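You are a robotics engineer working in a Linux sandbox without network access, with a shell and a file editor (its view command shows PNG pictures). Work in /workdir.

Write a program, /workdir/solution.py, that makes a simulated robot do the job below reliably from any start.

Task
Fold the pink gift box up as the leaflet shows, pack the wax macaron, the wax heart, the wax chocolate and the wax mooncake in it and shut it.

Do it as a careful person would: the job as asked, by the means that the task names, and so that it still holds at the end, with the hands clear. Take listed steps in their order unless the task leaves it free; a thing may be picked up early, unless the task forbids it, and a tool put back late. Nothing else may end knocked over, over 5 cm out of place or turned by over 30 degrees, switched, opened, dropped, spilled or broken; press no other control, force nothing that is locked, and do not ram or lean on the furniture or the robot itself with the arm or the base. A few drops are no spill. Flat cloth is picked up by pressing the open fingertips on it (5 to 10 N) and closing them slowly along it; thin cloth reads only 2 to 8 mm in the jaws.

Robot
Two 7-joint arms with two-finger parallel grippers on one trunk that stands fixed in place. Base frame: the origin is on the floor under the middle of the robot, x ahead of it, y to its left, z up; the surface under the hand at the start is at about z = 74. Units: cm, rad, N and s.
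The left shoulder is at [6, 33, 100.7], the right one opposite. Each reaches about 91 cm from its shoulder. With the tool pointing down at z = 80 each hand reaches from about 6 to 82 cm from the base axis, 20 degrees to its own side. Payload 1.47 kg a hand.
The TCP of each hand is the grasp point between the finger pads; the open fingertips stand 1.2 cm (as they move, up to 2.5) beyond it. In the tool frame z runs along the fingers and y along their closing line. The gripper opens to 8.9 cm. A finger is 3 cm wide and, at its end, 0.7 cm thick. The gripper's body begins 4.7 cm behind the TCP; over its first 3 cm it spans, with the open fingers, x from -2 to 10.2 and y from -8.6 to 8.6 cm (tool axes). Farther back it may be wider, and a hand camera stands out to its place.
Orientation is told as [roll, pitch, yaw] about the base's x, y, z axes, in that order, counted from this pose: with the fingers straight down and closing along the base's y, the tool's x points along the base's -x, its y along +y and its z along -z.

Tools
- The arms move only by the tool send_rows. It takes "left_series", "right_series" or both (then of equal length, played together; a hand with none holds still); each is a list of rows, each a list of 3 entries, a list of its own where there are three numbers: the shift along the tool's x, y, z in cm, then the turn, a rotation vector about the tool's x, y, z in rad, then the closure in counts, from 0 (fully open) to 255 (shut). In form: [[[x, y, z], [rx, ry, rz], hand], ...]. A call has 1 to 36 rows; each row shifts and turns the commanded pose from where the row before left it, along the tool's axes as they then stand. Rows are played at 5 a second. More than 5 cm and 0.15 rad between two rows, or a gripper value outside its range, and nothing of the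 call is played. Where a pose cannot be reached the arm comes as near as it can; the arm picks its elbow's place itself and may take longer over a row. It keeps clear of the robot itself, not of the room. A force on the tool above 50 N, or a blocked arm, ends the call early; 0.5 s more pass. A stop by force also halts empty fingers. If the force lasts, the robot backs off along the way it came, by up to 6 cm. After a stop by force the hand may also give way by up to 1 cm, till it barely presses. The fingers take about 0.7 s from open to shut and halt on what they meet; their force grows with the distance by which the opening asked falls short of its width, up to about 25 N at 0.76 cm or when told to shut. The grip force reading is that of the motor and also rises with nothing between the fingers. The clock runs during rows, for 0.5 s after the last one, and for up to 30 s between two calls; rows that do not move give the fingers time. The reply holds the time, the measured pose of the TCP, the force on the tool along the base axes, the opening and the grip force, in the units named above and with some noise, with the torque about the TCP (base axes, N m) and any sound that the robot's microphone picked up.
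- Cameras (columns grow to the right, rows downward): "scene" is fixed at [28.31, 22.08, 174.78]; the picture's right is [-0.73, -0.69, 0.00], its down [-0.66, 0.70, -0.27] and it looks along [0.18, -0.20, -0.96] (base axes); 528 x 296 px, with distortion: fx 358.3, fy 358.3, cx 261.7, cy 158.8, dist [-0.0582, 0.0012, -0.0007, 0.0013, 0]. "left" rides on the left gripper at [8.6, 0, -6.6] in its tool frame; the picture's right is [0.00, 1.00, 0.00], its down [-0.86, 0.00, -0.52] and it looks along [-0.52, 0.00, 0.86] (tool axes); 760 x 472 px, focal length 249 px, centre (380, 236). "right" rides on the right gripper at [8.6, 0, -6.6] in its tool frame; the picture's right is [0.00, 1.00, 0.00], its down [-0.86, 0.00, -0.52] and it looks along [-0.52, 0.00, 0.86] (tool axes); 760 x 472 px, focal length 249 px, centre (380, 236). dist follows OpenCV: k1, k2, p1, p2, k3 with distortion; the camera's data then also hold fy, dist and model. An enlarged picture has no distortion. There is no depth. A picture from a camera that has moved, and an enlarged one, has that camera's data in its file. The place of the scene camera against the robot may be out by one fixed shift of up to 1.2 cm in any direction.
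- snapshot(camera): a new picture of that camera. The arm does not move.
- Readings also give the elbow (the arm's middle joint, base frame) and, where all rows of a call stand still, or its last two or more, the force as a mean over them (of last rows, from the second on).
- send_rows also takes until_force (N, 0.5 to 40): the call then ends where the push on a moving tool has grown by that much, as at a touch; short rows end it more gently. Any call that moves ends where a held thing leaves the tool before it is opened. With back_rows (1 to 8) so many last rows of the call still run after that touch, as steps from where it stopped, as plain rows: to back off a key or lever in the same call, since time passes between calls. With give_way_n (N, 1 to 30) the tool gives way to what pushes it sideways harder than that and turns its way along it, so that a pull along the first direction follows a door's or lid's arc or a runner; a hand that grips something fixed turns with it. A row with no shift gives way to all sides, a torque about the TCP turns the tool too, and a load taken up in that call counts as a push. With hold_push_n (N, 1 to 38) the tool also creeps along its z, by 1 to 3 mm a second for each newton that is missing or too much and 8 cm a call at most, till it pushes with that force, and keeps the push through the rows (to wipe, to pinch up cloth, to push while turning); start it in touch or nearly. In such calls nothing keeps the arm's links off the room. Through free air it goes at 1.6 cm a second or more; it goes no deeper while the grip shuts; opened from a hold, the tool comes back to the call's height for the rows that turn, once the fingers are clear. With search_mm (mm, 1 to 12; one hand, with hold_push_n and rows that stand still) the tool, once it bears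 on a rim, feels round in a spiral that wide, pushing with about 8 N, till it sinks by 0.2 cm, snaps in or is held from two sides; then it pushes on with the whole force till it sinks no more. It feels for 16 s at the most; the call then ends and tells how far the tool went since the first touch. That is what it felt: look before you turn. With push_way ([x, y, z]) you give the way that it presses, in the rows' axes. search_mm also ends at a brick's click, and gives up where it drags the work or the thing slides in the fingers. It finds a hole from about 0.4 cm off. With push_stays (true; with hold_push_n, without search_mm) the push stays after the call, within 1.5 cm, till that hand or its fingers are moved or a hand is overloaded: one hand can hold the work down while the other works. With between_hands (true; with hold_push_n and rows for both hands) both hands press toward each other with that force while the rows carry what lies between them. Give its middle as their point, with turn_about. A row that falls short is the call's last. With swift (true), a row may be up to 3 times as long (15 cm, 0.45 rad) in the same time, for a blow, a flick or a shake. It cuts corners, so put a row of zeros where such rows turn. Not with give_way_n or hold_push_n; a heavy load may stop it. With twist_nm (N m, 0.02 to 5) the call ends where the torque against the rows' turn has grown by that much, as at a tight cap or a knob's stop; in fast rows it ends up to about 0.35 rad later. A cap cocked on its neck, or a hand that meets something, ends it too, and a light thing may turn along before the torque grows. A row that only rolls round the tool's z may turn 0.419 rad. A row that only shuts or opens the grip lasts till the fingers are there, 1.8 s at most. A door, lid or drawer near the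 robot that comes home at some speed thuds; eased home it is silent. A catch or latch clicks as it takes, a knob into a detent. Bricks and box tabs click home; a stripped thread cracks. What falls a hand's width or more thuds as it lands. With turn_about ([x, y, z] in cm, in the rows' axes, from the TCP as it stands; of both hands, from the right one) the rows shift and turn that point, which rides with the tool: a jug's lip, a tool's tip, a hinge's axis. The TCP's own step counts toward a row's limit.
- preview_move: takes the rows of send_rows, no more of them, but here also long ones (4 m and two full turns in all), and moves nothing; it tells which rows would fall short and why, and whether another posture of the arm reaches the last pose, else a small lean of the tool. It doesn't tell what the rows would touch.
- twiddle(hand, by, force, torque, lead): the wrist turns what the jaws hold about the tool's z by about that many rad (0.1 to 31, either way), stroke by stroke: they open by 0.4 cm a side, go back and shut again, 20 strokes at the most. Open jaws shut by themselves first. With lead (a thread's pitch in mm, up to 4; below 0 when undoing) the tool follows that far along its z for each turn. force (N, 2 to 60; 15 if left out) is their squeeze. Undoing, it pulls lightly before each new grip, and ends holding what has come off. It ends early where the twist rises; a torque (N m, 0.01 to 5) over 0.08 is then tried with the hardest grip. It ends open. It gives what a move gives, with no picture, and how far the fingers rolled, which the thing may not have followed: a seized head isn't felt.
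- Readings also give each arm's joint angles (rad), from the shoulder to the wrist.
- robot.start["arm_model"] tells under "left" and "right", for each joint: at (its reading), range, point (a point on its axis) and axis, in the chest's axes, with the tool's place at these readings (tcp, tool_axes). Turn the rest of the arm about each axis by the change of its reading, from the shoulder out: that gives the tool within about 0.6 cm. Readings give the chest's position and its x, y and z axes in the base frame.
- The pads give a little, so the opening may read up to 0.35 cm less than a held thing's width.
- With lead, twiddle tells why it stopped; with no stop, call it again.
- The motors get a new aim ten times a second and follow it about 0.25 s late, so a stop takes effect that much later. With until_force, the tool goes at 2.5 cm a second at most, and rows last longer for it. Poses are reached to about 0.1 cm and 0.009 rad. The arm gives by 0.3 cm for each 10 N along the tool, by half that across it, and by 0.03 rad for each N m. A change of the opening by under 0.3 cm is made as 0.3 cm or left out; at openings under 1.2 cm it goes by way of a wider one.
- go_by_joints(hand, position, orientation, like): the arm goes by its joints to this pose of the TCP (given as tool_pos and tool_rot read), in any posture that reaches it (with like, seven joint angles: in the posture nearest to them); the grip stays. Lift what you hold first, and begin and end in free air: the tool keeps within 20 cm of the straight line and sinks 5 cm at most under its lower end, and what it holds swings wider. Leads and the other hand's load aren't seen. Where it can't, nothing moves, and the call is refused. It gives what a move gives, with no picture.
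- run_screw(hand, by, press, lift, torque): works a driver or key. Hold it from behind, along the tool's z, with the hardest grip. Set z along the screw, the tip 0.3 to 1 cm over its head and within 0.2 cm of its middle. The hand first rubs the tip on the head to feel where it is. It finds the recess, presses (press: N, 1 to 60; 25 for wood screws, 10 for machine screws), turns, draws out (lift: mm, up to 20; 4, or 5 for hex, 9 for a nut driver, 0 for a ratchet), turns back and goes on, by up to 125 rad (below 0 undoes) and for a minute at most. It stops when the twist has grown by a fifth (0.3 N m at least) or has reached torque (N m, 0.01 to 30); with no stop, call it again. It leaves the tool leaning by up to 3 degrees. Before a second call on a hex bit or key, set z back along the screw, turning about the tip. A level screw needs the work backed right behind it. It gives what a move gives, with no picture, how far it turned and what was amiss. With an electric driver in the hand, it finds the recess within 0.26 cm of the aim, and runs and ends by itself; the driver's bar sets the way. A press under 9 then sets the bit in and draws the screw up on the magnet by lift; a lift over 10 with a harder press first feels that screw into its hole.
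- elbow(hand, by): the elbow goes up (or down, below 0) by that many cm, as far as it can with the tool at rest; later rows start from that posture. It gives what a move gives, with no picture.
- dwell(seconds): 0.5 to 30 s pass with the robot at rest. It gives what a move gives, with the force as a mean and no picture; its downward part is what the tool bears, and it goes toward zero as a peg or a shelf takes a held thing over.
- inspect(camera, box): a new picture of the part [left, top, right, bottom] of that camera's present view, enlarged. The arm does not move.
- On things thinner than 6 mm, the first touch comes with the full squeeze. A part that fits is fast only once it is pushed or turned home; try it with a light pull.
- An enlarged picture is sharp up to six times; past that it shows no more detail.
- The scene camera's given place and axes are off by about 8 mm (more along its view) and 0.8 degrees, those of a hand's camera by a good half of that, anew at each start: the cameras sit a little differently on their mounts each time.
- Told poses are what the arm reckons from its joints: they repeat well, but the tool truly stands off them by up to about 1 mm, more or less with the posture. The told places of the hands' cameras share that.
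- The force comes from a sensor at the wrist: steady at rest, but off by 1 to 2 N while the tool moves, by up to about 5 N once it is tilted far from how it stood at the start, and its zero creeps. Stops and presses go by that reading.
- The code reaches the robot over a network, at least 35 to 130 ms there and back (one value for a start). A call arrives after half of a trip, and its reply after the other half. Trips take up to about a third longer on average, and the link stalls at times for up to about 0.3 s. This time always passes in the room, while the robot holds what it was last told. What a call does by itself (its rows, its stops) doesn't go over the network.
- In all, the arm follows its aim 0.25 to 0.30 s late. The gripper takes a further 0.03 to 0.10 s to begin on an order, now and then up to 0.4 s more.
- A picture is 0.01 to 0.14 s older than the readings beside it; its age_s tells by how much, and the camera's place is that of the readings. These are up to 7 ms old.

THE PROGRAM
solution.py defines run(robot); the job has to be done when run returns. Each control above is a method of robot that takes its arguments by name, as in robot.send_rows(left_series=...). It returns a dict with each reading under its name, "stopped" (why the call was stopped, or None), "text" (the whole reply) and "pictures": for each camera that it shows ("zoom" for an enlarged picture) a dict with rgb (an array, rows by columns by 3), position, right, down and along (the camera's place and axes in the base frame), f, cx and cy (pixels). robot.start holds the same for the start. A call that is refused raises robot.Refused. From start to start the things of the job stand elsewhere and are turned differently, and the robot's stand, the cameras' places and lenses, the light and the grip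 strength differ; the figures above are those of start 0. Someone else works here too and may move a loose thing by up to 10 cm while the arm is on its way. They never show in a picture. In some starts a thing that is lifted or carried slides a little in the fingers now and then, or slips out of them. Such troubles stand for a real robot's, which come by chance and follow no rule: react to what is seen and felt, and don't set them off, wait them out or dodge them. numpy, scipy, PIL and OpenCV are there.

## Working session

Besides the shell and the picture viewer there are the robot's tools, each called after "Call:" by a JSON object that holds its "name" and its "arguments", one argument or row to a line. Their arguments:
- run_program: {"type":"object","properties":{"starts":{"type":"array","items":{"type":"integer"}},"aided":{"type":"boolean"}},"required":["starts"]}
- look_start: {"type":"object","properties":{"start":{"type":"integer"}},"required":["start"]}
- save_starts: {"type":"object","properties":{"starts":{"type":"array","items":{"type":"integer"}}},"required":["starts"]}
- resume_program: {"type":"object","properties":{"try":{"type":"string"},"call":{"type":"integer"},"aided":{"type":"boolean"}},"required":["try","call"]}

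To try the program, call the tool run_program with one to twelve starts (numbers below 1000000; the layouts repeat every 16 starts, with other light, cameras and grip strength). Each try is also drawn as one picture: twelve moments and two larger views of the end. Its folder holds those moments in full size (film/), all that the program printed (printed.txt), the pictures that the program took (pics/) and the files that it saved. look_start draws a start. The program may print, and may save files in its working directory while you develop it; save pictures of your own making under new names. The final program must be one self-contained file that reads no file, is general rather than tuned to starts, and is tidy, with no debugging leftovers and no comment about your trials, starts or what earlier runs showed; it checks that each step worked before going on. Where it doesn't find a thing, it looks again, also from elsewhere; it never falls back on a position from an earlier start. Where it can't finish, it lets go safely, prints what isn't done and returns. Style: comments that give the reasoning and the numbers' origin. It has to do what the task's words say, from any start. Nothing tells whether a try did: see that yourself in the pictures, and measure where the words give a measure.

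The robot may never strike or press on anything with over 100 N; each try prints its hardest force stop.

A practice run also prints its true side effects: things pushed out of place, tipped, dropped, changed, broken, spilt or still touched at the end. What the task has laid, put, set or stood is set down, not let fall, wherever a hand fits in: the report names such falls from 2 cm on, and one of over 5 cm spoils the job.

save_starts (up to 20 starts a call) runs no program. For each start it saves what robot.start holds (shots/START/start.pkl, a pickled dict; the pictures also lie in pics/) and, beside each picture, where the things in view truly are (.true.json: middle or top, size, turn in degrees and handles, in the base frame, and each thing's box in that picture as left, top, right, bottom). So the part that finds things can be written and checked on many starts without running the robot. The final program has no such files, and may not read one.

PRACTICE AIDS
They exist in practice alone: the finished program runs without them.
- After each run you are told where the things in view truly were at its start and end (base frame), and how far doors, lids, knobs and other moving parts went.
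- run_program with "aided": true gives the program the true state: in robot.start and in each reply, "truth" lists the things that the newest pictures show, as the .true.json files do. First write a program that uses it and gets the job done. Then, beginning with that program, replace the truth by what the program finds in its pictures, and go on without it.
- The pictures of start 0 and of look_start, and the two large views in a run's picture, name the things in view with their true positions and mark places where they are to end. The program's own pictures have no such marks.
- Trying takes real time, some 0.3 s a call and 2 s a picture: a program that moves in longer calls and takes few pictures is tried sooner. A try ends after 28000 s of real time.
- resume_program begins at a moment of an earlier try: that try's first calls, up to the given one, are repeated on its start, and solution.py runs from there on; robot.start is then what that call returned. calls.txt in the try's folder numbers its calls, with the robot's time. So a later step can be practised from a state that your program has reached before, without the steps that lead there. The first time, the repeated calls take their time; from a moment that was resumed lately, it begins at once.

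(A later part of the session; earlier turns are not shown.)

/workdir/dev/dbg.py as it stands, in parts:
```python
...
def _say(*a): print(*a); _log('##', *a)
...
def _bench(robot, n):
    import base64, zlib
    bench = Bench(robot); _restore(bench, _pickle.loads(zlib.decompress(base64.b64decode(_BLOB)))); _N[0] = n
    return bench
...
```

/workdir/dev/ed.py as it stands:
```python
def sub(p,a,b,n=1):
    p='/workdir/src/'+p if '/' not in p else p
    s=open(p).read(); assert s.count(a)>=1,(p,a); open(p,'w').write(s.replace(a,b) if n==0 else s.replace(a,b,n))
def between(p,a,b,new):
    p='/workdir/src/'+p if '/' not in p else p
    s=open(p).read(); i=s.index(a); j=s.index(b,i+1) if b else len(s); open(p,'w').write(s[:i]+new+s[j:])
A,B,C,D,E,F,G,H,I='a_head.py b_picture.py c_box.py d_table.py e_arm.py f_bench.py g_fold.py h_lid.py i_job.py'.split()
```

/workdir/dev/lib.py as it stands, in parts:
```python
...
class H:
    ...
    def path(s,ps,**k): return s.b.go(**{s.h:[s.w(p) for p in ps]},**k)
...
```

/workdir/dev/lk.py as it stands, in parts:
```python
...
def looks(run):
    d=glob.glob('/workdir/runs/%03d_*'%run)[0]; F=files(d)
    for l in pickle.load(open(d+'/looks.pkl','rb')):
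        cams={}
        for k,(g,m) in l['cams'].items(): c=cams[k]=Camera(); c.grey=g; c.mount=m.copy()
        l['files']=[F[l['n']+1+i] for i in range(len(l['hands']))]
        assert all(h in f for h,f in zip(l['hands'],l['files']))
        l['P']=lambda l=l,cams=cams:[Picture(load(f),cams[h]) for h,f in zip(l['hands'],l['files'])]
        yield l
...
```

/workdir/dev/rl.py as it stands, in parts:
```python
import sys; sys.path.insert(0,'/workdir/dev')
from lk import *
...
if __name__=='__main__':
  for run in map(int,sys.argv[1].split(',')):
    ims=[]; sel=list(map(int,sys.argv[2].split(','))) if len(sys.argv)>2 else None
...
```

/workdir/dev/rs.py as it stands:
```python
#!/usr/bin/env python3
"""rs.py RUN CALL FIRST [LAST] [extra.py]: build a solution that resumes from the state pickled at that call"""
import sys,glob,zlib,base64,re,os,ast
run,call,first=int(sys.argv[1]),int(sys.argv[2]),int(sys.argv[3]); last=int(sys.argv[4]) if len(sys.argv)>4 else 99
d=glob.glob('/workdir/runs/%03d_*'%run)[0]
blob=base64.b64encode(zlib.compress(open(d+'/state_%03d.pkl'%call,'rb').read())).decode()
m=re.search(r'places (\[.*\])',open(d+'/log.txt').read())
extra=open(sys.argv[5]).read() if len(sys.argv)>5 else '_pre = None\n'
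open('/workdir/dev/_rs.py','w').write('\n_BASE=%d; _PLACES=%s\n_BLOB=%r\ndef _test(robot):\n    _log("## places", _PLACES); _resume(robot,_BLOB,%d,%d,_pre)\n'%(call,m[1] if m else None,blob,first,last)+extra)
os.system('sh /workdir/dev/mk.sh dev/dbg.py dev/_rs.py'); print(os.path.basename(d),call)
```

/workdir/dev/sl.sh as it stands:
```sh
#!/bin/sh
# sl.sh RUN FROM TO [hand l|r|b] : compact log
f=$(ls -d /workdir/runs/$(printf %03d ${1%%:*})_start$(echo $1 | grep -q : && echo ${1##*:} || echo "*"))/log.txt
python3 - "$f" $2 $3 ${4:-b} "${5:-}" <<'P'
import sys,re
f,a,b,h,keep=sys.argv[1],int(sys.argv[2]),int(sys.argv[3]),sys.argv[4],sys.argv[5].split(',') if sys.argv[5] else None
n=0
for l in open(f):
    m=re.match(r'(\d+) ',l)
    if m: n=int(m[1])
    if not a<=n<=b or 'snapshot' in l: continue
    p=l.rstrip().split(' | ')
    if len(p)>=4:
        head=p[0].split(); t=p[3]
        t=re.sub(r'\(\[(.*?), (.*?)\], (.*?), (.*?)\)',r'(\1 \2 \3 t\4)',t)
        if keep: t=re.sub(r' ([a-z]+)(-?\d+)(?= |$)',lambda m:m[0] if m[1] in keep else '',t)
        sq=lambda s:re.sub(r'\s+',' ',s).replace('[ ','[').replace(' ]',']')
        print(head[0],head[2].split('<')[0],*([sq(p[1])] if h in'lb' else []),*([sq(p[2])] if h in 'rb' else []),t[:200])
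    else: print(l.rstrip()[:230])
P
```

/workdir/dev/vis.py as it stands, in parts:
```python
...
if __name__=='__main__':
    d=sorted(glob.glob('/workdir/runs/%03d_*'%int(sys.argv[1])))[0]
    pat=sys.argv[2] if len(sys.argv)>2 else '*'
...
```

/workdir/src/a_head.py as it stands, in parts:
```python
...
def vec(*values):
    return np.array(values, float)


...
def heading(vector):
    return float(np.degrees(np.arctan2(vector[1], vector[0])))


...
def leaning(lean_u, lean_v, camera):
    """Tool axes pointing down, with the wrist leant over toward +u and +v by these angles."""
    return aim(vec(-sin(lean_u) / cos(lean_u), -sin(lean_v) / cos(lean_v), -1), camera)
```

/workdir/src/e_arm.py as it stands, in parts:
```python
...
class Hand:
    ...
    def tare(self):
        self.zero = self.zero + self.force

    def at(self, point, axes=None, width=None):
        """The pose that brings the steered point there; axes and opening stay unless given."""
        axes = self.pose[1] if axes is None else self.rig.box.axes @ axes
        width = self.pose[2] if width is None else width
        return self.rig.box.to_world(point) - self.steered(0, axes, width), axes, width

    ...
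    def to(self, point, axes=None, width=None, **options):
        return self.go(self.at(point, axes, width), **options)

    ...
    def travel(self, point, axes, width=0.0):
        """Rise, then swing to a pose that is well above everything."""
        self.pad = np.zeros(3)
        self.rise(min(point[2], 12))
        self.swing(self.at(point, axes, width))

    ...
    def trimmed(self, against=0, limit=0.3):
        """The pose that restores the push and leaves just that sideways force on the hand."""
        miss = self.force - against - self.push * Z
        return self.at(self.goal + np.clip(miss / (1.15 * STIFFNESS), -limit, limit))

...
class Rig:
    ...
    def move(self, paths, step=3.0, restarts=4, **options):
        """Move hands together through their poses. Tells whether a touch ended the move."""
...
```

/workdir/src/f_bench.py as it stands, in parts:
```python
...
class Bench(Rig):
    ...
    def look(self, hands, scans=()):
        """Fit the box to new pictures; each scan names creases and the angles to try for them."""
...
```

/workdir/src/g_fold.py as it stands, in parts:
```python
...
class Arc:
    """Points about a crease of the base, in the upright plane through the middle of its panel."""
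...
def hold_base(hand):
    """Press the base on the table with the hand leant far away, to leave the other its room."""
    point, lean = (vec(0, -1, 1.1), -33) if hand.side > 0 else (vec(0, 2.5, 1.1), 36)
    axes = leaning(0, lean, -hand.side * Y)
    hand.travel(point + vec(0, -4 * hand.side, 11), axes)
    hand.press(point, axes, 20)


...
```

View /workdir/runs/069_start2/film.png

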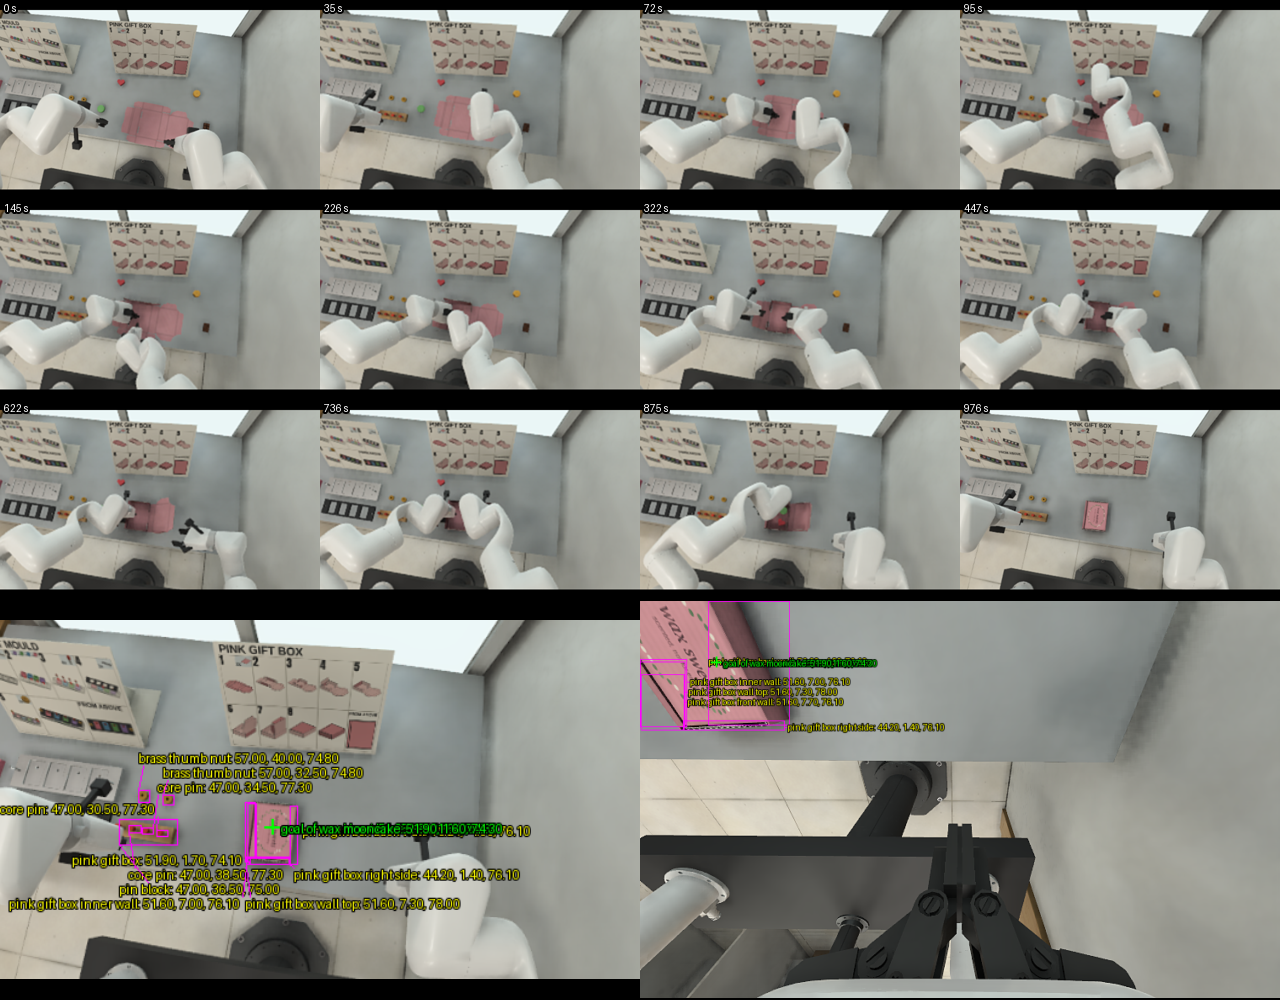

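```bash
cd /workdir && sh dev/sl.sh 69:1 14 40 r | grep -E 'slide|look' | cut -c1-150; sh dev/sl.sh 69:1 170 216 l fw,wt,iw,nfe,ffe | cut -c1-150
```

```text
look 14 slide:963<settle:996 s0.98 [ 43.94  -6.94 -12.36] err [ 0.04 -0.14 -0.36]
15 slide:964 r [-0. 2.51 1.53] F[0. -0.5 0.2] w8.87 (43.9 -6.8 168.0 t0)
16 slide:966 r [0.04 2.49 0.37] F[-0. 0.6 0.4] w8.87 (43.9 -6.8 168.0 t0)
17 slide:969 r [-0.03 2.38 0.3] F[5.5 4.4 18.7] w8.93 (43.9 -6.7 168.0 t0)
18 slide:971 r [-0.2 2.62 0.25] F[2.6 5.8 15.1] w8.99 (46.5 -1.3 176.0 t0)
19 slide:972 r [-0.19 2.58 0.26] F[-0.4 6.3 14.3] w8.99 (46.5 -1.3 176.0 t0)
look 25 stand_by:930<settle:999 s0.91 [46.36 -1.28 -4.21] err [ 0.06 -0.08 -0.21]
look 30 slide:963<settle:996 s0.97 [46.39 -1.4  -4.29] err [ 0.09 -0.2  -0.29]
31 slide:964 r [-0.08 2.48 1.53] F[-0.1 0.4 0.] w8.87 (46.3 -1.2 176.0 t0)
32 slide:966 r [-0.05 2.45 0.37] F[0.1 0.1 0.2] w8.87 (46.4 -1.1 176.0 t0)
33 slide:969 r [-0.11 2.38 0.31] F[4.9 3.7 16.6] w8.93 (46.5 -1.1 176.0 t0)
34 slide:971 r [-0.3 2.59 0.26] F[0.9 4.8 14.3] w8.96 (46.6 -0.2 178.0 t0)
35 slide:972 r [-0.27 2.52 0.26] F[-2.8 4.2 12.9] w8.96 (46.5 -0.1 178.0 t0)
170 bear_down:720 l [0.03 -13.99 10.01] F[-0.2 0.2 -0.3] w0.00 (45.8 0.0 179.0 t0) nfe90 ffe89
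171 bear_down:720 l [0.04 -14. 10.02] F[-0.3 0.3 -0.2] w0.00 (45.8 0.0 179.0 t0) nfe90 ffe89
172 bear_down:720 l [0.03 -14. 10.01] F[-0. 0.2 0.1] w0.00 (45.8 0.0 179.0 t0) nfe90 ffe89
173 bear_down:720 l [0.03 -14. 10.02] F[-0.2 0.1 -0.1] w0.00 (45.8 0.0 179.0 t0) nfe90 ffe89
look 174 raise_front:1300 s0.86 [45.86 -0.03 -0.68] err [ 0.06 -0.03  0.32]
175 lift_edge:1182 l [0.04 -14.84 2.53] F[-0.2 -0. -0.1] w4.40 (45.8 0.0 179.0 t0) nfe90 ffe89
176 lift_edge:1184 l [0.02 -14.8 -0.] F[1.2 -0.2 3.7] w4.40 (45.8 0.0 179.0 t0) nfe90 ffe89
177 lift_edge:1185 l [-0.11 -14.13 0.01] F[0.2 -6. 3.1] w4.52 (45.8 0.0 179.0 t0) nfe90 ffe89
178 lift_edge:1205 l [-0.11 -14.11 0.] F[-0.7 -7.3 3.4] w4.52 (45.8 0.0 179.0 t0) nfe90 ffe89
179 lift_edge:1205 l [-0.06 -14.13 0.33] F[-1.6 -5.6 -0.1] w4.49 (45.8 0.0 179.0 t0) fw2 nfe90 ffe89
180 lift_edge:1205 l [-0.03 -14.08 0.86] F[-1.2 -5.6 0.1] w4.49 (45.8 0.0 179.0 t0) fw4 wt3 iw2 nfe90 ffe89
181 lift_edge:1205 l [-0.04 -13.99 1.31] F[-0.6 -6.5 0.2] w4.52 (45.8 0.0 179.0 t0) fw5 wt4 iw4 nfe90 ffe89
182 lift_edge:1205 l [-0.02 -13.89 1.74] F[-0.7 -6.6 0.2] w4.52 (45.8 0.0 179.0 t0) fw7 wt6 iw5 nfe90 ffe89
183 lift_edge:1205 l [-0.03 -13.7 2.31] F[-0.5 -5.5 0.3] w4.49 (45.8 0.0 179.0 t0) fw10 wt8 iw7 nfe90 ffe89
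184 lift_edge:1205 l [-0.02 -13.56 2.77] F[-0.8 -5.5 0.4] w4.49 (45.8 0.0 179.0 t0) fw12 wt9 iw8 nfe90 ffe89
185 lift_edge:1205 l [-0.02 -13.3 3.21] F[-0.3 -6.6 1.1] w4.52 (45.8 0.0 179.0 t0) fw13 wt12 iw10 nfe90 ffe89
186 lift_edge:1205 l [0.02 -13.11 3.64] F[-0.4 -5.6 0.6] w4.49 (45.8 0.0 179.0 t0) fw15 wt12 iw10 nfe90 ffe89
187 lift_edge:1205 l [-0.05 -12.51 4.15] F[0.2 0. -0.2] w4.40 (45.8 0.0 179.0 t0) nfe90 ffe89
188 lift_edge:1212 l [0.01 -14.61 0.22] F[0.1 0.3 0.1] w4.40 (45.8 0.0 179.0 t0) nfe90 ffe89
189 lift_edge:1221 l [-0. -14.28 0.24] F[0.3 0.1 -0.1] w4.40 (45.8 0.0 179.0 t0) nfe90 ffe89
190 lift_edge:1221 l [-0.03 -14.07 0.27] F[0.6 -1. 1.6] w4.40 (45.8 0.0 179.0 t0) nfe90 ffe89
191 lift_edge:1221 l [-0.06 -13.9 0.31] F[0. -1.6 2.4] w4.40 (45.8 0.0 179.0 t0) nfe90 ffe89
192 lift_edge:1221 l [-0.05 -13.74 0.34] F[0.7 -1.9 3.2] w4.44 (45.8 0.0 179.0 t0) nfe90 ffe89
193 lift_edge:1221 l [-0.06 -13.55 0.34] F[0.8 -1.9 3.7] w4.44 (45.8 0.0 179.0 t0) nfe90 ffe89
194 lift_edge:1221 l [-0.06 -13.35 0.35] F[0.4 -1.6 2.9] w4.40 (45.8 0.0 179.0 t0) nfe90 ffe89
195 lift_edge:1221 l [-0.06 -13.25 0.34] F[0. -2. 4.] w4.44 (45.8 0.0 179.0 t0) nfe90 ffe89
196 lift_edge:1221 l [-0.04 -13.05 0.32] F[1.1 -2.3 4.8] w4.44 (45.8 0.0 179.0 t0) nfe90 ffe89
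197 lift_edge:1221 l [0.05 -12.6 0.78] F[0.2 0.1 0.] w4.40 (45.8 0.0 179.0 t0) nfe90 ffe89
198 wait:773 l [0.05 -12.63 0.76] F[0.2 0.1 0.1] w4.40 (45.8 0.0 179.0 t0) nfe90 ffe89
199 lift_edge:1212 l [0.01 -14.55 0.16] F[0.3 0.1 0.2] w4.40 (45.8 0.0 179.0 t0) nfe90 ffe89
200 lift_edge:1221 l [0.03 -14.3 0.16] F[0.2 -0.4 -0.1] w4.40 (45.8 0.0 179.0 t0) nfe90 ffe89
201 lift_edge:1221 l [0.02 -14.11 0.24] F[0.3 -0.9 2.2] w4.40 (45.8 0.0 179.0 t0) nfe90 ffe89
202 lift_edge:1221 l [-0.02 -13.9 0.33] F[0.3 -1.6 2.6] w4.44 (45.8 0.0 179.0 t0) nfe90 ffe89
203 lift_edge:1221 l [-0.04 -13.77 0.32] F[0.4 -2.4 4.] w4.44 (45.8 0.0 179.0 t0) nfe90 ffe89
204 lift_edge:1221 l [0.01 -13.29 0.76] F[0.3 -0.1 0.] w4.40 (45.8 0.0 179.0 t0) nfe90 ffe89
205 wait:773 l [0.01 -13.3 0.76] F[0.3 0. 0.] w4.40 (45.8 0.0 179.0 t0) nfe90 ffe89
206 raise_front:1303 l [0.02 -5.88 7.31] F[0.4 -0.2 -0.2] w4.40 (45.8 0.0 179.0 t0) nfe90 ffe89
207 raise_front:1305 l [0.07 -5.94 7.25] F[0.4 0. -0.2] w2.81 (45.8 0.0 179.0 t0) nfe90 ffe89
208 raise_front:1306 l [-0.02 -13.54 10.33] F[0.2 0. -0.1] w2.81 (45.8 0.0 179.0 t0) nfe90 ffe89
209 rise:688 l [-0.03 -13.51 10.31] F[0.5 0.1 0.] w2.81 (45.5 -0.2 179.0 t0) nfe90 ffe89
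210 rise:688 l [-0.03 -13.53 10.3] F[0.3 0.1 0.] w2.81 (45.5 -0.2 179.0 t0) nfe90 ffe89
211 swing:694 l [-0.04 -13.52 10.3] F[0.4 -0.1 0.1] w2.81 (45.5 -0.2 179.0 t0) nfe90 ffe89
212 rise:688 l [0.01 -12.17 11.95] F[0.5 0.1 0.1] w2.81 (45.5 -0.2 179.0 t0) nfe90 ffe89
213 swing:694 l [-0.02 -7.98 11.99] F[0.3 0. 0.1] w2.81 (45.5 -0.2 179.0 t0) nfe90 ffe89
214 swing:698 l [-0. -7.98 12.01] F[0.3 -0. 0.1] w0.00 (45.5 -0.2 179.0 t0) nfe90 ffe89
## look 216 stand_by:930 s0.96 [45.48 -0.27 -0.49] err [-0.02 -0.07  0.51] fw0/0 wt0/0 iw1/0
```

```bash
cd /workdir && sh dev/sl.sh 69:1 300 346 l fw,wt,iw | cut -c1-130
```

```text
300 bear_down:720 l [-0.04 -14. 10.01] F[0.3 0.3 0.] w0.00 (46.0 0.1 180.0 t0)
look 301 raise_front:1300 s0.86 [46.04  0.04  0.21] err [ 0.04 -0.06  0.21]
302 lift_edge:1182 l [0.05 -14.88 2.45] F[-0.2 0.2 0.1] w4.35 (46.0 0.1 180.0 t0)
303 lift_edge:1184 l [0.06 -14.79 0.02] F[1.7 -0.2 4.] w4.40 (46.0 0.1 180.0 t0)
304 lift_edge:1185 l [0.01 -14.14 0.01] F[-0.4 -6.4 3.7] w4.52 (46.0 0.1 180.0 t0)
305 lift_edge:1205 l [0. -14.13 0.01] F[-0.2 -6.6 3.9] w4.52 (46.0 0.1 180.0 t0)
306 lift_edge:1205 l [0.04 -14.11 0.32] F[-1.2 -6.1 0.2] w4.49 (46.0 0.0 180.0 t0) fw2
307 lift_edge:1205 l [0.04 -14.06 0.82] F[-0.3 -6.4 0.2] w4.49 (46.0 0.0 180.0 t0) fw4 wt2
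308 lift_edge:1205 l [0.04 -13.98 1.35] F[-0.8 -5.8 0.2] w4.49 (46.0 0.0 180.0 t0) fw6 wt4 iw3
309 lift_edge:1205 l [0.07 -13.89 1.81] F[-0.5 -5.9 0.5] w4.49 (46.0 0.0 180.0 t0) fw8 wt5 iw4
310 lift_edge:1205 l [0.08 -13.74 2.27] F[-0.1 -6.1 0.4] w4.49 (46.0 0.0 180.0 t0) fw10 wt7 iw6
311 lift_edge:1205 l [0.05 -13.58 2.72] F[0.6 -6.5 1.1] w4.49 (46.0 0.0 180.0 t0) fw12 wt9 iw8
312 lift_edge:1205 l [0.07 -13.35 3.24] F[0.5 -5.2 0.8] w4.49 (46.0 0.0 180.0 t0) fw15 wt10 iw8
313 lift_edge:1205 l [0.09 -13.16 3.6] F[0.4 -6. 1.2] w4.49 (46.0 0.0 180.0 t0) fw16 wt11 iw10
314 lift_edge:1205 l [0.09 -12.86 4.07] F[0.6 -5.7 1.1] w4.49 (46.0 0.0 180.0 t0) fw19 wt12 iw11
315 lift_edge:1205 l [0.07 -12.25 4.64] F[0.4 -0.2 -0.2] w4.35 (46.0 0.0 180.0 t0) fw2
316 lift_edge:1212 l [0.04 -14.64 0.23] F[0.1 0.1 0.1] w4.35 (46.0 0.0 180.0 t0) fw2
317 lift_edge:1221 l [0.07 -14.39 0.14] F[0.3 -0.4 0.1] w4.35 (46.0 0.0 180.0 t0) fw2
318 lift_edge:1221 l [0.06 -14.17 0.17] F[0.2 -1.1 0.3] w4.40 (46.0 0.0 180.0 t0) fw2
319 lift_edge:1221 l [0.06 -14.13 0.16] F[0.3 -3.7 0.1] w4.44 (46.0 0.0 180.0 t0) fw2
320 lift_edge:1221 l [0.09 -14.02 0.74] F[-0.1 -7. 0.4] w4.52 (46.0 0.0 180.0 t0) fw6
321 lift_edge:1221 l [0.1 -13.98 1.32] F[0.3 -6.2 0.8] w4.49 (46.0 0.0 180.0 t0) fw8 wt2 iw2
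322 lift_edge:1221 l [0.11 -13.87 1.81] F[1.5 -6.3 0.7] w4.49 (46.0 0.0 180.0 t0) fw10 wt4 iw3
323 lift_edge:1221 l [0.1 -13.69 2.5] F[0.4 -5. 0.7] w4.49 (46.0 0.0 180.0 t0) fw13 wt6 iw5
324 lift_edge:1221 l [0.09 -13.49 2.99] F[1.3 -5.2 0.5] w4.49 (46.0 0.0 180.0 t0) fw15 wt8 iw6
325 lift_edge:1221 l [0.11 -13. 3.66] F[-0. -0.3 0.] w4.35 (45.9 0.0 180.0 t0) fw3
326 wait:773 l [0.1 -13.05 3.69] F[0.1 -0.1 0.1] w4.35 (45.9 0.0 180.0 t0) fw3
327 lift_edge:1212 l [0.05 -14.64 0.13] F[0.4 -0. 0.] w4.35 (45.9 0.0 180.0 t0) fw3
328 lift_edge:1221 l [0.05 -14.38 0.18] F[-0. 0. 0.1] w4.35 (45.9 0.0 180.0 t0) fw3
329 lift_edge:1221 l [0.08 -14.17 0.18] F[1. -1.5 0.1] w4.40 (45.9 0.0 180.0 t0) fw3
330 lift_edge:1221 l [0.09 -14.12 0.18] F[0.7 -4.1 0.2] w4.44 (45.9 0.0 180.0 t0) fw3
331 lift_edge:1221 l [0.07 -14.05 0.66] F[0.6 -6.8 0.1] w4.52 (45.9 0.0 180.0 t0) fw6
332 lift_edge:1221 l [0.06 -13.95 1.3] F[1. -6.6 0.4] w4.49 (45.9 0.0 180.0 t0) fw9 wt2 iw2
333 lift_edge:1221 l [0.02 -13.83 1.86] F[1. -5.5 0.7] w4.49 (45.9 -0.1 180.0 t0) fw11 wt4 iw4
334 lift_edge:1221 l [0.05 -13.67 2.45] F[0.8 -5.4 0.3] w4.49 (45.9 -0.1 180.0 t0) fw14 wt6 iw5
335 lift_edge:1221 l [0.03 -13.41 3.06] F[0.7 -3.8 -0.1] w4.44 (45.9 -0.1 180.0 t0) fw17 wt8 iw7
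336 lift_edge:1221 l [0.03 -13.15 3.59] F[0.8 -3.8 -0.1] w4.44 (45.9 -0.1 180.0 t0) fw20 wt10 iw8
337 wait:773 l [0.03 -13.12 3.62] F[1. -4. 0.2] w4.44 (45.9 -0.1 180.0 t0) fw20 wt10 iw8
338 raise_front:1303 l [0.12 -5.94 7.29] F[0.4 -1.6 0.6] w4.40 (45.9 -0.1 180.0 t0) fw85 wt8 iw6
339 raise_front:1305 l [0.08 -5.94 7.31] F[-0.5 -1.2 0.4] w2.84 (45.9 -0.1 180.0 t0) fw86 wt6 iw5
340 raise_front:1306 l [0.07 -13.54 10.23] F[0.4 -0. 0.] w2.81 (45.9 -0.1 180.0 t0) fw47 wt15
341 rise:688 l [0.07 -13.49 10.25] F[0.5 -0.2 0.1] w2.81 (45.6 -0.2 180.0 t0) fw46 wt15
342 rise:688 l [0.07 -13.51 10.26] F[0.3 -0. 0.2] w2.81 (45.6 -0.2 180.0 t0) fw46 wt15
343 swing:694 l [0.07 -13.51 10.26] F[0.2 -0. 0.3] w2.81 (45.6 -0.2 180.0 t0) fw46 wt15
344 rise:688 l [0.04 -12.23 11.98] F[0.4 0.2 0.1] w2.81 (45.6 -0.2 180.0 t0) fw46 wt15
345 swing:694 l [-0.05 -7.98 12.02] F[0.2 -0.2 0.2] w2.81 (45.6 -0.2 180.0 t0) fw46 wt15
346 swing:698 l [-0.05 -7.99 12.04] F[0.2 -0.1 0.] w0.00 (45.6 -0.2 180.0 t0) fw46 wt15
```

```bash
cd /workdir && python3 - <<'E'
import sys; sys.path.insert(0,'/workdir/dev')
from ed import *
sub('/workdir/dev/rs.py',"run,call,first=int(sys.argv[1]),","run,st=(sys.argv[1]+':*').split(':')[:2]; run,call,first=int(run),")
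sub('/workdir/dev/rs.py',"'/workdir/runs/%03d_*'%run","'/workdir/runs/%03d_start%s'%(run,st)")
sub('/workdir/dev/lk.py',"d=glob.glob('/workdir/runs/%03d_*'%run)[0]","run,st=(str(run)+':*').split(':')[:2]; d=glob.glob('/workdir/runs/%03d_start%s'%(int(run),st))[0]")
sub('/workdir/dev/rl.py',"map(int,sys.argv[1].split(','))","sys.argv[1].split(',')")
sub('/workdir/dev/vis.py',"d=sorted(glob.glob('/workdir/runs/%03d_*'%int(sys.argv[1])))[0]","run,st=(sys.argv[1]+':*').split(':')[:2]; d=sorted(glob.glob('/workdir/runs/%03d_start%s'%(int(run),st)))[0]")
E
cat > dev/x2.py <<'E'
_pre=None
def _lift(bench, hand, arc, camera, push, gain, lean=5, top=45):
    holder, out = bench.holder, arc.out
    hand.pad = out
    hand.to(arc(0.6, 0, 2.5), leaning(*lean * out[:2], camera), 4.4)
    hand.tare()
    hand.to(arc(0.6, 0, -0.15), step=0.5)
    hand.to(arc(-0.5, 0, -0.15), step=0.25)
    gripping, reached = False, 0
    for _ in range(45):
        tip = hand.tip - arc.crease
        angle = heading((tip @ out, tip[2]))
        radial, force = arc.radial(angle), hand.force
        if (gripping and force @ radial < 1.5): break
        reached = angle
        if angle > top: break
        lack = push - force @ radial
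        if gripping:
            step = gain * (lack < 2.5)
        else:
            step = 0.05 * np.clip(force[2] - 2, -2, 4)
            gripping = lack < 1.2 and force[2] < 4.5
        shift = arc.radial(angle + 90 + np.degrees(step / arc.length / 2)) * step - radial * (np.clip(lack / 13, -0.2, 0.4) + 0.06 * step * gripping)
        borne = -out * max(0, min(push, force @ out + 3) - 4)
        bench.move({hand: [hand.at(hand.goal + shift)], holder: [holder.trimmed(borne)]}, step=0.6)
    _say('gain', gain, 'reached', reached, _N[0])
    bench.move({hand: [hand.at(arc(1.5, reached, 0.5)), hand.at(arc(1.5, 0, 2.5))], holder: [holder.trimmed()]}, step=0.7)
    return reached
def _test(robot):
    bench=_bench(robot,165)
    hand, arc = bench.left, Arc(-5.9 * Y, -Y, 8.3)
    hand.travel(vec(0, -14, 10), leaning(0, 0, -X))
    hold_base(bench.right)
    bench.look([hand])
    for gain in (1.2, 1.2):
        if _lift(bench, hand, arc, -X, 6.5, gain) > 44: break
E
python3 dev/rs.py 69:1 165 2 2 dev/x2.py; grep -n "look 165" -B3 runs/069_start1/log.txt | cut -c1-100; sed -n 163,168p runs/069_start1/calls.txt
```

```text
069_start1 165
179-163 282 swing:694<travel:704 go_b | l [ 0.   -7.99 12.  ] F[ 0.   0.  -0.2] w0.00 | r [-0.01 11.
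180-164 picture:776<look:899 snapshot left
181-165 picture:776<look:899 snapshot right
182:## look 165 stand_by:930 s0.94 [45.71 -0.1  -0.79] err [ 0.01 -0.1   0.21] fs80/78 ns83/82 fbe88
163 282.4 s go_by_joints
164 282.5 s snapshot
165 282.6 s snapshot
166 285.8 s go_by_joints
167 287.8 s go_by_joints
168 289.2 s send_rows
```

Call:
{"name": "resume_program", "arguments": {
  "try": "069_start1",
  "call": 165,
  "aided": true
}}

```text
start 1: the program ran to its end; ended at 326 s after 33 calls; force stops 0; side effects: sweet box is still touched; picture: runs/070_start1/film.png
truly, at the start (base frame, cm): pink gift box middle [43.9, -6.8, 74.1], turned 168.0 degrees; wax macaron middle [34.3, 20.4, 75.0], turned -105.0 degrees; pink gift box inside top [43.8, -6.9, 74.3], turned 168.0 degrees; wax heart middle [46.1, 23.7, 74.9], turned 133.0 degrees; wax chocolate middle [40.8, -44.0, 74.8], turned 107.0 degrees; wax mooncake middle [67.7, -29.0, 74.9], turned -156.0 degrees; pink gift box left lid wing middle [49.0, -23.7, 74.1], turned to 0.0 degrees (shut 90.0, open 0.0); pink gift box lid flap middle [39.1, -28.4, 74.1], turned to 0.0 degrees (shut 90.0, open 0.0); core pin middle [37.0, 30.5, 77.3], turned -90.0 degrees; pink gift box inner wall middle [46.5, 5.4, 74.1], turned to 0.0 degrees (shut 90.0, open 0.0); pink gift box wall top middle [46.1, 3.2, 74.1], turned to -0.0 degrees (shut 90.0, open 0.0); pink gift box lid middle [40.6, -21.6, 74.1], turned to -0.0 degrees (shut 90.0, open 0.0); pink gift box front wall middle [45.6, 0.9, 74.1], turned to -0.0 degrees (shut 90.0, open 0.0); pink gift box right front ear middle [36.2, 3.1, 74.1], turned to -0.0 degrees (shut 90.0, open 0.0); core pin middle [37.0, 34.5, 77.3], turned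 -90.0 degrees; pink gift box left back ear middle [51.6, -16.4, 74.1], turned to 0.0 degrees (shut 90.0, open 0.0)
truly, at the end (base frame, cm): pink gift box middle [45.7, -0.1, 74.1], turned 179.0 degrees; wax macaron middle [34.3, 20.4, 75.0], turned -105.0 degrees; pink gift box inside top [45.7, -0.3, 74.3], turned 179.0 degrees; wax heart middle [46.1, 23.7, 74.9], turned 133.0 degrees; wax chocolate middle [40.8, -44.0, 74.8], turned 107.0 degrees; pink gift box inner wall middle [45.9, 11.9, 76.2], turned to 0.3 degrees (shut 90.0, open 0.0); pink gift box back wall middle [45.6, -8.0, 74.1], turned to 0.2 degrees (shut 90.0, open 0.0); pink gift box wall top middle [45.9, 9.8, 75.4], turned to 4.9 degrees (shut 90.0, open 0.0); pink gift box right back ear middle [39.9, -5.6, 76.4], turned to 90.5 degrees (shut 90.0, open 0.0); pink gift box left back ear middle [51.5, -5.9, 76.5], turned to 87.5 degrees (shut 90.0, open 0.0); pink gift box front wall middle [45.9, 7.7, 74.7], turned to 16.6 degrees (shut 90.0, open 0.0); pink gift box right side middle [37.8, 0.0, 76.1], turned to 82.3 degrees (shut 90.0, open 0.0); pink gift box left side middle [53.8, -0.3, 76.1], turned to 78.5 degrees (shut 90.0, open 0.0); pink gift box left front ear middle [51.5, 5.4, 76.5], turned to 89.3 degrees (shut 90.0, open 0.0); pink gift box right front ear middle [40.3, 5.5, 76.4], turned to 90.1 degrees (shut 90.0, open 0.0); pink gift box lid middle [45.5, -15.4, 74.2], turned to -0.1 degrees (shut 90.0, open 0.0)
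truly, parts that move: pink gift box left lid wing turns from 90 (shut) to 0 (open) degrees: 0 at the start, 0 to 0.1 on the way, 0.1 at the end; pink gift box lid flap turns from 90 (shut) to 0 (open) degrees: 0 at the start, 0 to 0 on the way, -0 at the end; pink gift box inner wall turns from 90 (shut) to 0 (open) degrees: 0 at the start, -1.3 to 12.5 on the way, 0.3 at the end; pink gift box wall top turns from 90 (shut) to 0 (open) degrees: -0 at the start, -0 to 18.3 on the way, 4.9 at the end; pink gift box lid turns from 90 (shut) to 0 (open) degrees: -0 at the start, -0.1 to -0 on the way, -0.1 at the end; pink gift box front wall turns from 90 (shut) to 0 (open) degrees: -0 at the start, -0 to 42.7 on the way, 16.6 at the end; pink gift box right front ear turns from 90 (shut) to 0 (open) degrees: -0 at the start, -35.4 to 155.1 on the way, 90.1 at the end; pink gift box left back ear turns from 90 (shut) to 0 (open) degrees: 0 at the start, -21 to 150.6 on the way, 87.5 at the end
gain 1.2 reached 33.720663560717824 184
  ! 190 _lift:1853<_test:1864 stopped in row 1 (left hand): the held thing left the tool; the commanded pose is now the measured one
gain 1.2 reached 54.02470624598405 197
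end calls 198 clock 325.5 real 49
```

```bash
cd /workdir && sh dev/sl.sh 70 175 260 l fw,wt,iw | cut -c1-130
```

```text
look 175 _test:1862 s0.87 [45.83 -0.02 -0.68] err [ 0.03 -0.02  0.32]
176 _lift:1833 l [-0.03 -14.83 2.48] F[0.1 0.1 -0.1] w4.40 (45.8 0.0 179.0 t0)
177 _lift:1835 l [0.07 -14.78 -0.] F[1.6 -0.4 4.] w4.40 (45.8 0.0 179.0 t0)
178 _lift:1836 l [-0.03 -14.13 -0.01] F[-0.2 -6. 4.] w4.52 (45.8 0.0 179.0 t0)
179 _lift:1853 l [-0.03 -14.12 -0.01] F[0.4 -6.6 2.9] w4.52 (45.8 0.0 179.0 t0)
180 _lift:1853 l [-0.01 -14. 1.09] F[-1.2 -6.6 0.] w4.52 (45.8 0.0 179.0 t0) fw4 wt4 iw3
181 _lift:1853 l [0.01 -13.68 2.2] F[0.1 -6.8 0.7] w4.52 (45.8 0.0 179.0 t0) fw9 wt8 iw7
182 _lift:1853 l [0.04 -13.19 3.33] F[0.4 -6.7 1.3] w4.52 (45.8 0.0 179.0 t0) fw13 wt12 iw11
183 _lift:1853 l [0.04 -12.56 4.45] F[0.2 -6.1 1.8] w4.52 (45.8 0.0 179.0 t0) fw21 wt14 iw12
184 _lift:1853 l [0.03 -11.37 5.33] F[-0.5 0.6 0.1] w4.40 (45.8 0.0 179.0 t0) fw4 wt2
## gain 1.2 reached 33.720663560717824 184
185 _lift:1855 l [0.04 -15.73 2.5] F[-0.2 0.2 0.] w4.40 (45.8 0.0 179.0 t0) fw4 wt2
186 _lift:1833 l [0.03 -14.77 2.51] F[-0.2 0.2 0.] w4.40 (45.8 0.0 179.0 t0) fw4 wt2
187 _lift:1835 l [0.03 -14.73 -0.01] F[1.3 -0.9 3.9] w4.40 (45.8 0.0 179.0 t0) fw2 wt2
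188 _lift:1836 l [-0.04 -14.12 -0.] F[0.2 -6.3 5.4] w4.52 (45.8 0.0 179.0 t0) fw2 wt2
189 _lift:1853 l [-0.03 -14.1 0.01] F[-1.1 -6.3 1.7] w4.52 (45.8 0.0 179.0 t0) fw2 wt2
190 _lift:1853 l [-0. -14.1 0.01] F[0.5 -0.5 1.5] w4.44 (45.7 -0.1 179.0 t0) fw2 wt3 stopped in row 1 (left hand): the held thing 
191 _lift:1853 l [-0.07 -14.1 0.] F[0.2 -6. 1.5] w4.52 (45.7 -0.1 179.0 t0) fw2 wt3
192 _lift:1853 l [-0.02 -13.93 1.14] F[-0.1 -6.1 0.8] w4.52 (45.7 -0.1 179.0 t0) fw8 wt5
193 _lift:1853 l [-0.03 -13.58 2.36] F[0.2 -6.9 1.8] w4.52 (45.7 -0.1 179.0 t0) fw13 wt9 iw4
194 _lift:1853 l [-0.05 -13.09 3.43] F[0.6 -5.6 1.6] w4.49 (45.7 -0.1 179.0 t0) fw18 wt12 iw7
195 _lift:1853 l [-0.03 -12.36 4.45] F[0.8 -5.5 2.] w4.49 (45.7 -0.1 179.0 t0) fw23 wt16 iw11
196 _lift:1853 l [-0.06 -11.47 5.36] F[1. -4.7 1.9] w4.49 (45.7 -0.1 179.0 t0) fw31 wt18 iw12
197 _lift:1853 l [-0.08 -10.29 6.05] F[-0.4 -3. 1.7] w4.44 (45.7 -0.1 179.0 t0) fw43 wt18 iw11
## gain 1.2 reached 54.02470624598405 197
198 _lift:1855 l [-0.01 -15.72 2.41] F[0.1 -0.1 0.] w4.40 (45.7 -0.1 179.0 t0) fw17 wt5
## end calls 198 clock 325.5 real 49
```

```bash
cd /workdir && sh dev/sl.sh 69:1 62 120 r fs,ns,ffe,fbe,nfe,nbe | sed 's/ t0)/)/' | cut -c1-125; sh dev/sl.sh 69:2 66 122 r fs,ns | grep -oE '(fs|ns)[0-9]+' | tr '\n' ' '
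```

```text
62 lift_edge:1205 r [-11.32 1.17 0.15] F[-8.9 -0.5 0.4] w4.56 (46.3 -0.2 178.0)
63 lift_edge:1205 r [-11.37 1.13 0.1] F[-10.6 -0.8 0.] w4.56 (46.3 -0.2 178.0)
64 lift_edge:1205 r [-11.37 1.12 0.2] F[-9.6 -0.7 -0.6] w4.56 (46.3 -0.2 178.0) fs2
65 lift_edge:1205 r [-11.35 1.16 0.54] F[-9.7 0. -1.] w4.56 (46.3 -0.2 178.0) fs7
66 lift_edge:1205 r [-11.3 1.14 0.8] F[-10. -0.5 -1.3] w4.56 (46.3 -0.2 178.0) fs11
67 lift_edge:1205 r [-11.22 1.15 1.03] F[-10.3 -0.5 -1.6] w4.56 (46.3 -0.2 178.0) fs15
68 lift_edge:1205 r [-11.11 1.16 1.36] F[-10.4 -0.3 -0.3] w4.56 (46.3 -0.2 178.0) fs20
69 lift_edge:1205 r [-10.97 1.15 1.78] F[-9.7 0. 0.] w4.56 (46.3 -0.2 178.0) fs26
70 lift_edge:1205 r [-10.74 1.17 2.14] F[-9.7 0.5 1.5] w4.56 (46.3 -0.2 178.0) fs33
71 lift_edge:1205 r [-10.54 1.14 2.49] F[-8.6 1.1 1.9] w4.56 (46.3 -0.2 178.0) fs39
72 lift_edge:1212 r [-11.97 1.06 0.19] F[0.3 -0.2 -0.2] w4.35 (46.3 -0.2 178.0) fs14
73 lift_edge:1221 r [-11.44 1.03 0.2] F[0.3 0.1 0.] w4.35 (46.3 -0.2 178.0) fs14
74 lift_edge:1221 r [-11.23 1.05 0.3] F[-2.1 0.1 0.5] w4.44 (46.3 -0.2 178.0) fs15
75 lift_edge:1221 r [-11.05 1.03 0.68] F[-5.9 -0.9 0.6] w4.49 (46.3 -0.2 178.0) fs21
76 lift_edge:1221 r [-10.94 1.01 1.01] F[-5.9 -0.6 0.5] w4.49 (46.3 -0.2 178.0) fs27
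77 lift_edge:1221 r [-10.78 1. 1.28] F[-5.8 -0.6 0.2] w4.49 (46.3 -0.2 178.0) fs31
78 fold_sides:1239 r [-11.73 1.04 4.47] F[0.4 0. -0.1] w4.35 (46.3 -0.2 177.0) fs39
79 fold_sides:1245 r [-12.27 1.02 4.45] F[0.4 -0.2 -0.3] w0.00 (46.3 -0.2 177.0) fs39
80 fold_sides:1247 r [-6.1 1.01 2.66] F[-2.8 0.2 0.8] w0.00 (46.3 -0.2 177.0) fs131
81 fold_sides:1249 r [-5.78 1. 2.31] F[-2.3 2. 9.5] w0.00 (46.3 -0.2 177.0) fs139 fbe-9 ffe-9
82 wait:773 r [-5.61 0.98 2.13] F[-2.1 1.4 8.1] w0.00 (46.3 -0.2 177.0) fs143 fbe-21 ffe-21
83 fold_sides:1251 r [-10.53 1.02 7.97] F[0.4 -0.3 -0.1] w0.00 (46.3 -0.2 177.0) fs77 fbe-9 ffe-9
84 fold_sides:1234 r [11.93 2.98 10.02] F[0.3 -0.2 0.] w0.00 (46.3 -0.2 177.0) fs77 fbe-9 ffe-9
look 85 fold_sides:1235 s0.90 [46.37 -0.11 -2.13] err [0.07 0.09 0.87]
86 lift_edge:1182 r [12.14 0.89 2.53] F[0.5 -0.5 0.] w4.40 (46.3 -0.2 177.0) fs77 fbe-9 ffe-9
87 lift_edge:1184 r [12.15 1.01 0.09] F[0.5 2.4 5.6] w4.44 (46.3 -0.2 177.0) fs77 fbe-9 ffe-9
88 lift_edge:1185 r [11.46 0.89 0.06] F[7.4 0.3 7.] w4.56 (46.3 -0.2 177.0) fs77 fbe-9 ffe-9
89 lift_edge:1205 r [11.43 0.89 0.05] F[9.3 0.2 4.5] w4.56 (46.3 -0.2 178.0) fs77 fbe-9 ffe-9
90 lift_edge:1205 r [11.42 0.9 0.06] F[9.2 -0.5 2.6] w4.56 (46.3 -0.2 178.0) fs77 fbe-9 ffe-9
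91 lift_edge:1205 r [11.43 0.9 0.06] F[9.2 -0.4 2.7] w4.56 (46.3 -0.2 178.0) fs77 fbe-9 ffe-9
92 lift_edge:1205 r [11.39 0.97 0.21] F[9. -1. -0.8] w4.56 (46.3 -0.2 178.0) ns3 fs77 fbe-9 ffe-9
93 lift_edge:1205 r [11.37 0.99 0.42] F[9.9 -0. -1.1] w4.56 (46.4 -0.2 178.0) ns6 fs77 fbe-9 ffe-9
94 lift_edge:1205 r [11.33 0.99 0.67] F[10.4 1.3 -1.2] w4.56 (46.4 -0.2 178.0) ns10 fs77 fbe-9 ffe-9
95 lift_edge:1205 r [11.27 1. 0.96] F[9.7 -0.5 -1.4] w4.56 (46.4 -0.2 178.0) ns14 fs77 fbe-9 ffe-9
96 lift_edge:1205 r [11.19 1.02 1.16] F[10.2 0.8 -1.2] w4.56 (46.4 -0.2 178.0) ns17 fs77 fbe-9 ffe-9
97 lift_edge:1205 r [11.1 1.01 1.45] F[10.9 0.7 -0.3] w4.61 (46.4 -0.2 178.0) ns22 fs77 fbe-9 ffe-9
98 lift_edge:1205 r [10.9 1.04 1.87] F[9.9 2.3 0.8] w4.61 (46.4 -0.2 178.0) ns29 fs77 fbe-9 ffe-9
99 lift_edge:1205 r [10.64 1.01 2.31] F[9.2 1.5 1.7] w4.56 (46.4 -0.2 178.0) ns36 fs77 fbe-9 ffe-9
100 lift_edge:1205 r [10.29 1.02 2.72] F[9. 1.8 3.] w4.56 (46.4 -0.2 178.0) ns44 fs77 fbe-9 ffe-9
101 lift_edge:1212 r [11.94 0.99 0.17] F[0.4 0.8 1.1] w4.40 (46.4 -0.2 178.0) ns18 fs77 fbe-9 ffe-9
102 lift_edge:1221 r [11.59 0.94 0.16] F[0.1 0.3 0.] w4.40 (46.4 -0.2 178.0) ns18 fs77 fbe-9 ffe-9
103 lift_edge:1221 r [11.15 0.95 0.17] F[0.5 0.5 -0.2] w4.40 (46.4 -0.2 178.0) ns18 fs77 fbe-9 ffe-9
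104 lift_edge:1221 r [11.07 0.96 0.16] F[5.6 1.8 1.7] w4.49 (46.4 -0.2 178.0) ns17 fs77 fbe-9 ffe-9
105 lift_edge:1221 r [10.97 0.93 0.42] F[6.6 1.2 1.2] w4.52 (46.4 -0.2 178.0) ns22 fs77 fbe-9 ffe-9
106 lift_edge:1221 r [10.88 0.96 0.68] F[6.6 1.3 1.1] w4.52 (46.4 -0.2 178.0) ns26 fs77 fbe-9 ffe-9
107 lift_edge:1221 r [10.7 0.94 1.] F[6.4 1.4 1.2] w4.52 (46.4 -0.2 178.0) ns31 fs77 fbe-9 ffe-9
108 lift_edge:1221 r [10.57 0.95 1.28] F[6.3 0.9 0.8] w4.52 (46.4 -0.2 178.0) ns35 fs77 fbe-9 ffe-9
109 fold_sides:1239 r [11.63 0.96 4.5] F[-0. 0.4 -0.2] w4.40 (46.4 -0.2 178.0) ns40 fs77 fbe-9 ffe-9
110 fold_sides:1245 r [12.21 0.97 4.46] F[-0.2 0.4 -0.2] w0.00 (46.4 -0.2 178.0) ns40 fs77 fbe-9 ffe-9
111 fold_sides:1247 r [6. 0.9 2.65] F[3.3 0.4 0.6] w0.00 (46.4 -0.2 178.0) ns134 fs77 fbe-9 ffe-9
112 fold_sides:1249 r [5.45 0.89 2.14] F[7.9 4.3 11.5] w0.00 (46.4 -0.2 178.0) ns144 nbe-20 nfe-20 fs77 fbe-9 ffe-9
113 wait:773 r [5.34 0.88 2.01] F[5.8 2.2 8.] w0.00 (46.4 -0.2 178.0) ns148 nbe-35 nfe-35 fs77 fbe-9 ffe-9
114 fold_sides:1251 r [10.56 0.94 8.] F[-0.1 0.4 -0.3] w0.00 (46.4 -0.2 178.0) ns82 nbe-18 nfe-18 fs77 fbe-9 ffe-9
115 rise:688 r [10.52 0.96 7.97] F[-0.1 0.5 -0.2] w0.00 (46.1 -0.1 179.0) ns82 nbe-18 nfe-18 fs77 fbe-9 ffe-9
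116 rise:688 r [10.52 0.97 7.97] F[-0.2 0.4 -0.2] w0.00 (46.1 -0.1 179.0) ns82 nbe-18 nfe-18 fs77 ffe-9
117 swing:694 r [10.52 0.97 7.97] F[-0.2 0.4 0.] w0.00 (46.1 -0.1 179.0) ns82 nbe-18 nfe-18 fs77 ffe-9
118 rise:688 r [10.55 0.94 10.01] F[-0.1 0.4 -0.2] w0.00 (46.1 -0.1 179.0) ns82 nbe-18 nfe-18 fs77 ffe-9
119 rise:688 r [10.54 0.96 11.97] F[-0. 0.3 -0.5] w0.00 (46.1 -0.1 179.0) ns82 nbe-18 nfe-18 fs77 ffe-9
120 swing:694 r [0.01 11.98 12.02] F[-0.3 0.3 -0.2] w0.00 (46.1 -0.1 179.0) nbe-18 nfe-18 fs77 fbe-9 ffe-9
fs4 fs6 fs11 fs16 fs19 fs23 fs31 fs37 fs43 fs17 fs17 fs18 fs25 fs29 fs35 fs41 fs41 fs133 fs140 fs144 fs86 fs86 fs86 fs86 fs86 fs86 fs86 ns3 fs86 ns6 fs86 ns9 fs86 ns12 fs86 ns16 fs86 ns20 fs86 ns27 fs86 ns35 fs86 ns43 fs86 ns17 fs86 ns17 fs86 ns17 fs86 ns16 fs86 ns19 fs86 ns23 fs86 ns28 fs86 ns32 fs86 ns39 fs86 ns39 fs86 ns133 fs86 ns143 fs86 ns146 fs86 ns87 fs86 ns87 fs85 ns87 fs85 ns87 fs85 ns87 fs85 ns87 fs85 
```

```bash
cd /workdir && python3 dev/rl.py 69:2 383,443,469
```

```text
383 2 s0.93 [-0.09  0.06 -0.08] bw43/0 lid3/1 1.7s
443 2 s0.88 [0.01 0.12 0.31] bw37/44 lid3/0 fw78/96 nw98/98 fla38/38 2.6s
469 2 s0.91 [-0.02  0.09 -0.05] bw44/40 lid1/1 fw101/100 nw99/98 fla31/30 2.7s
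```

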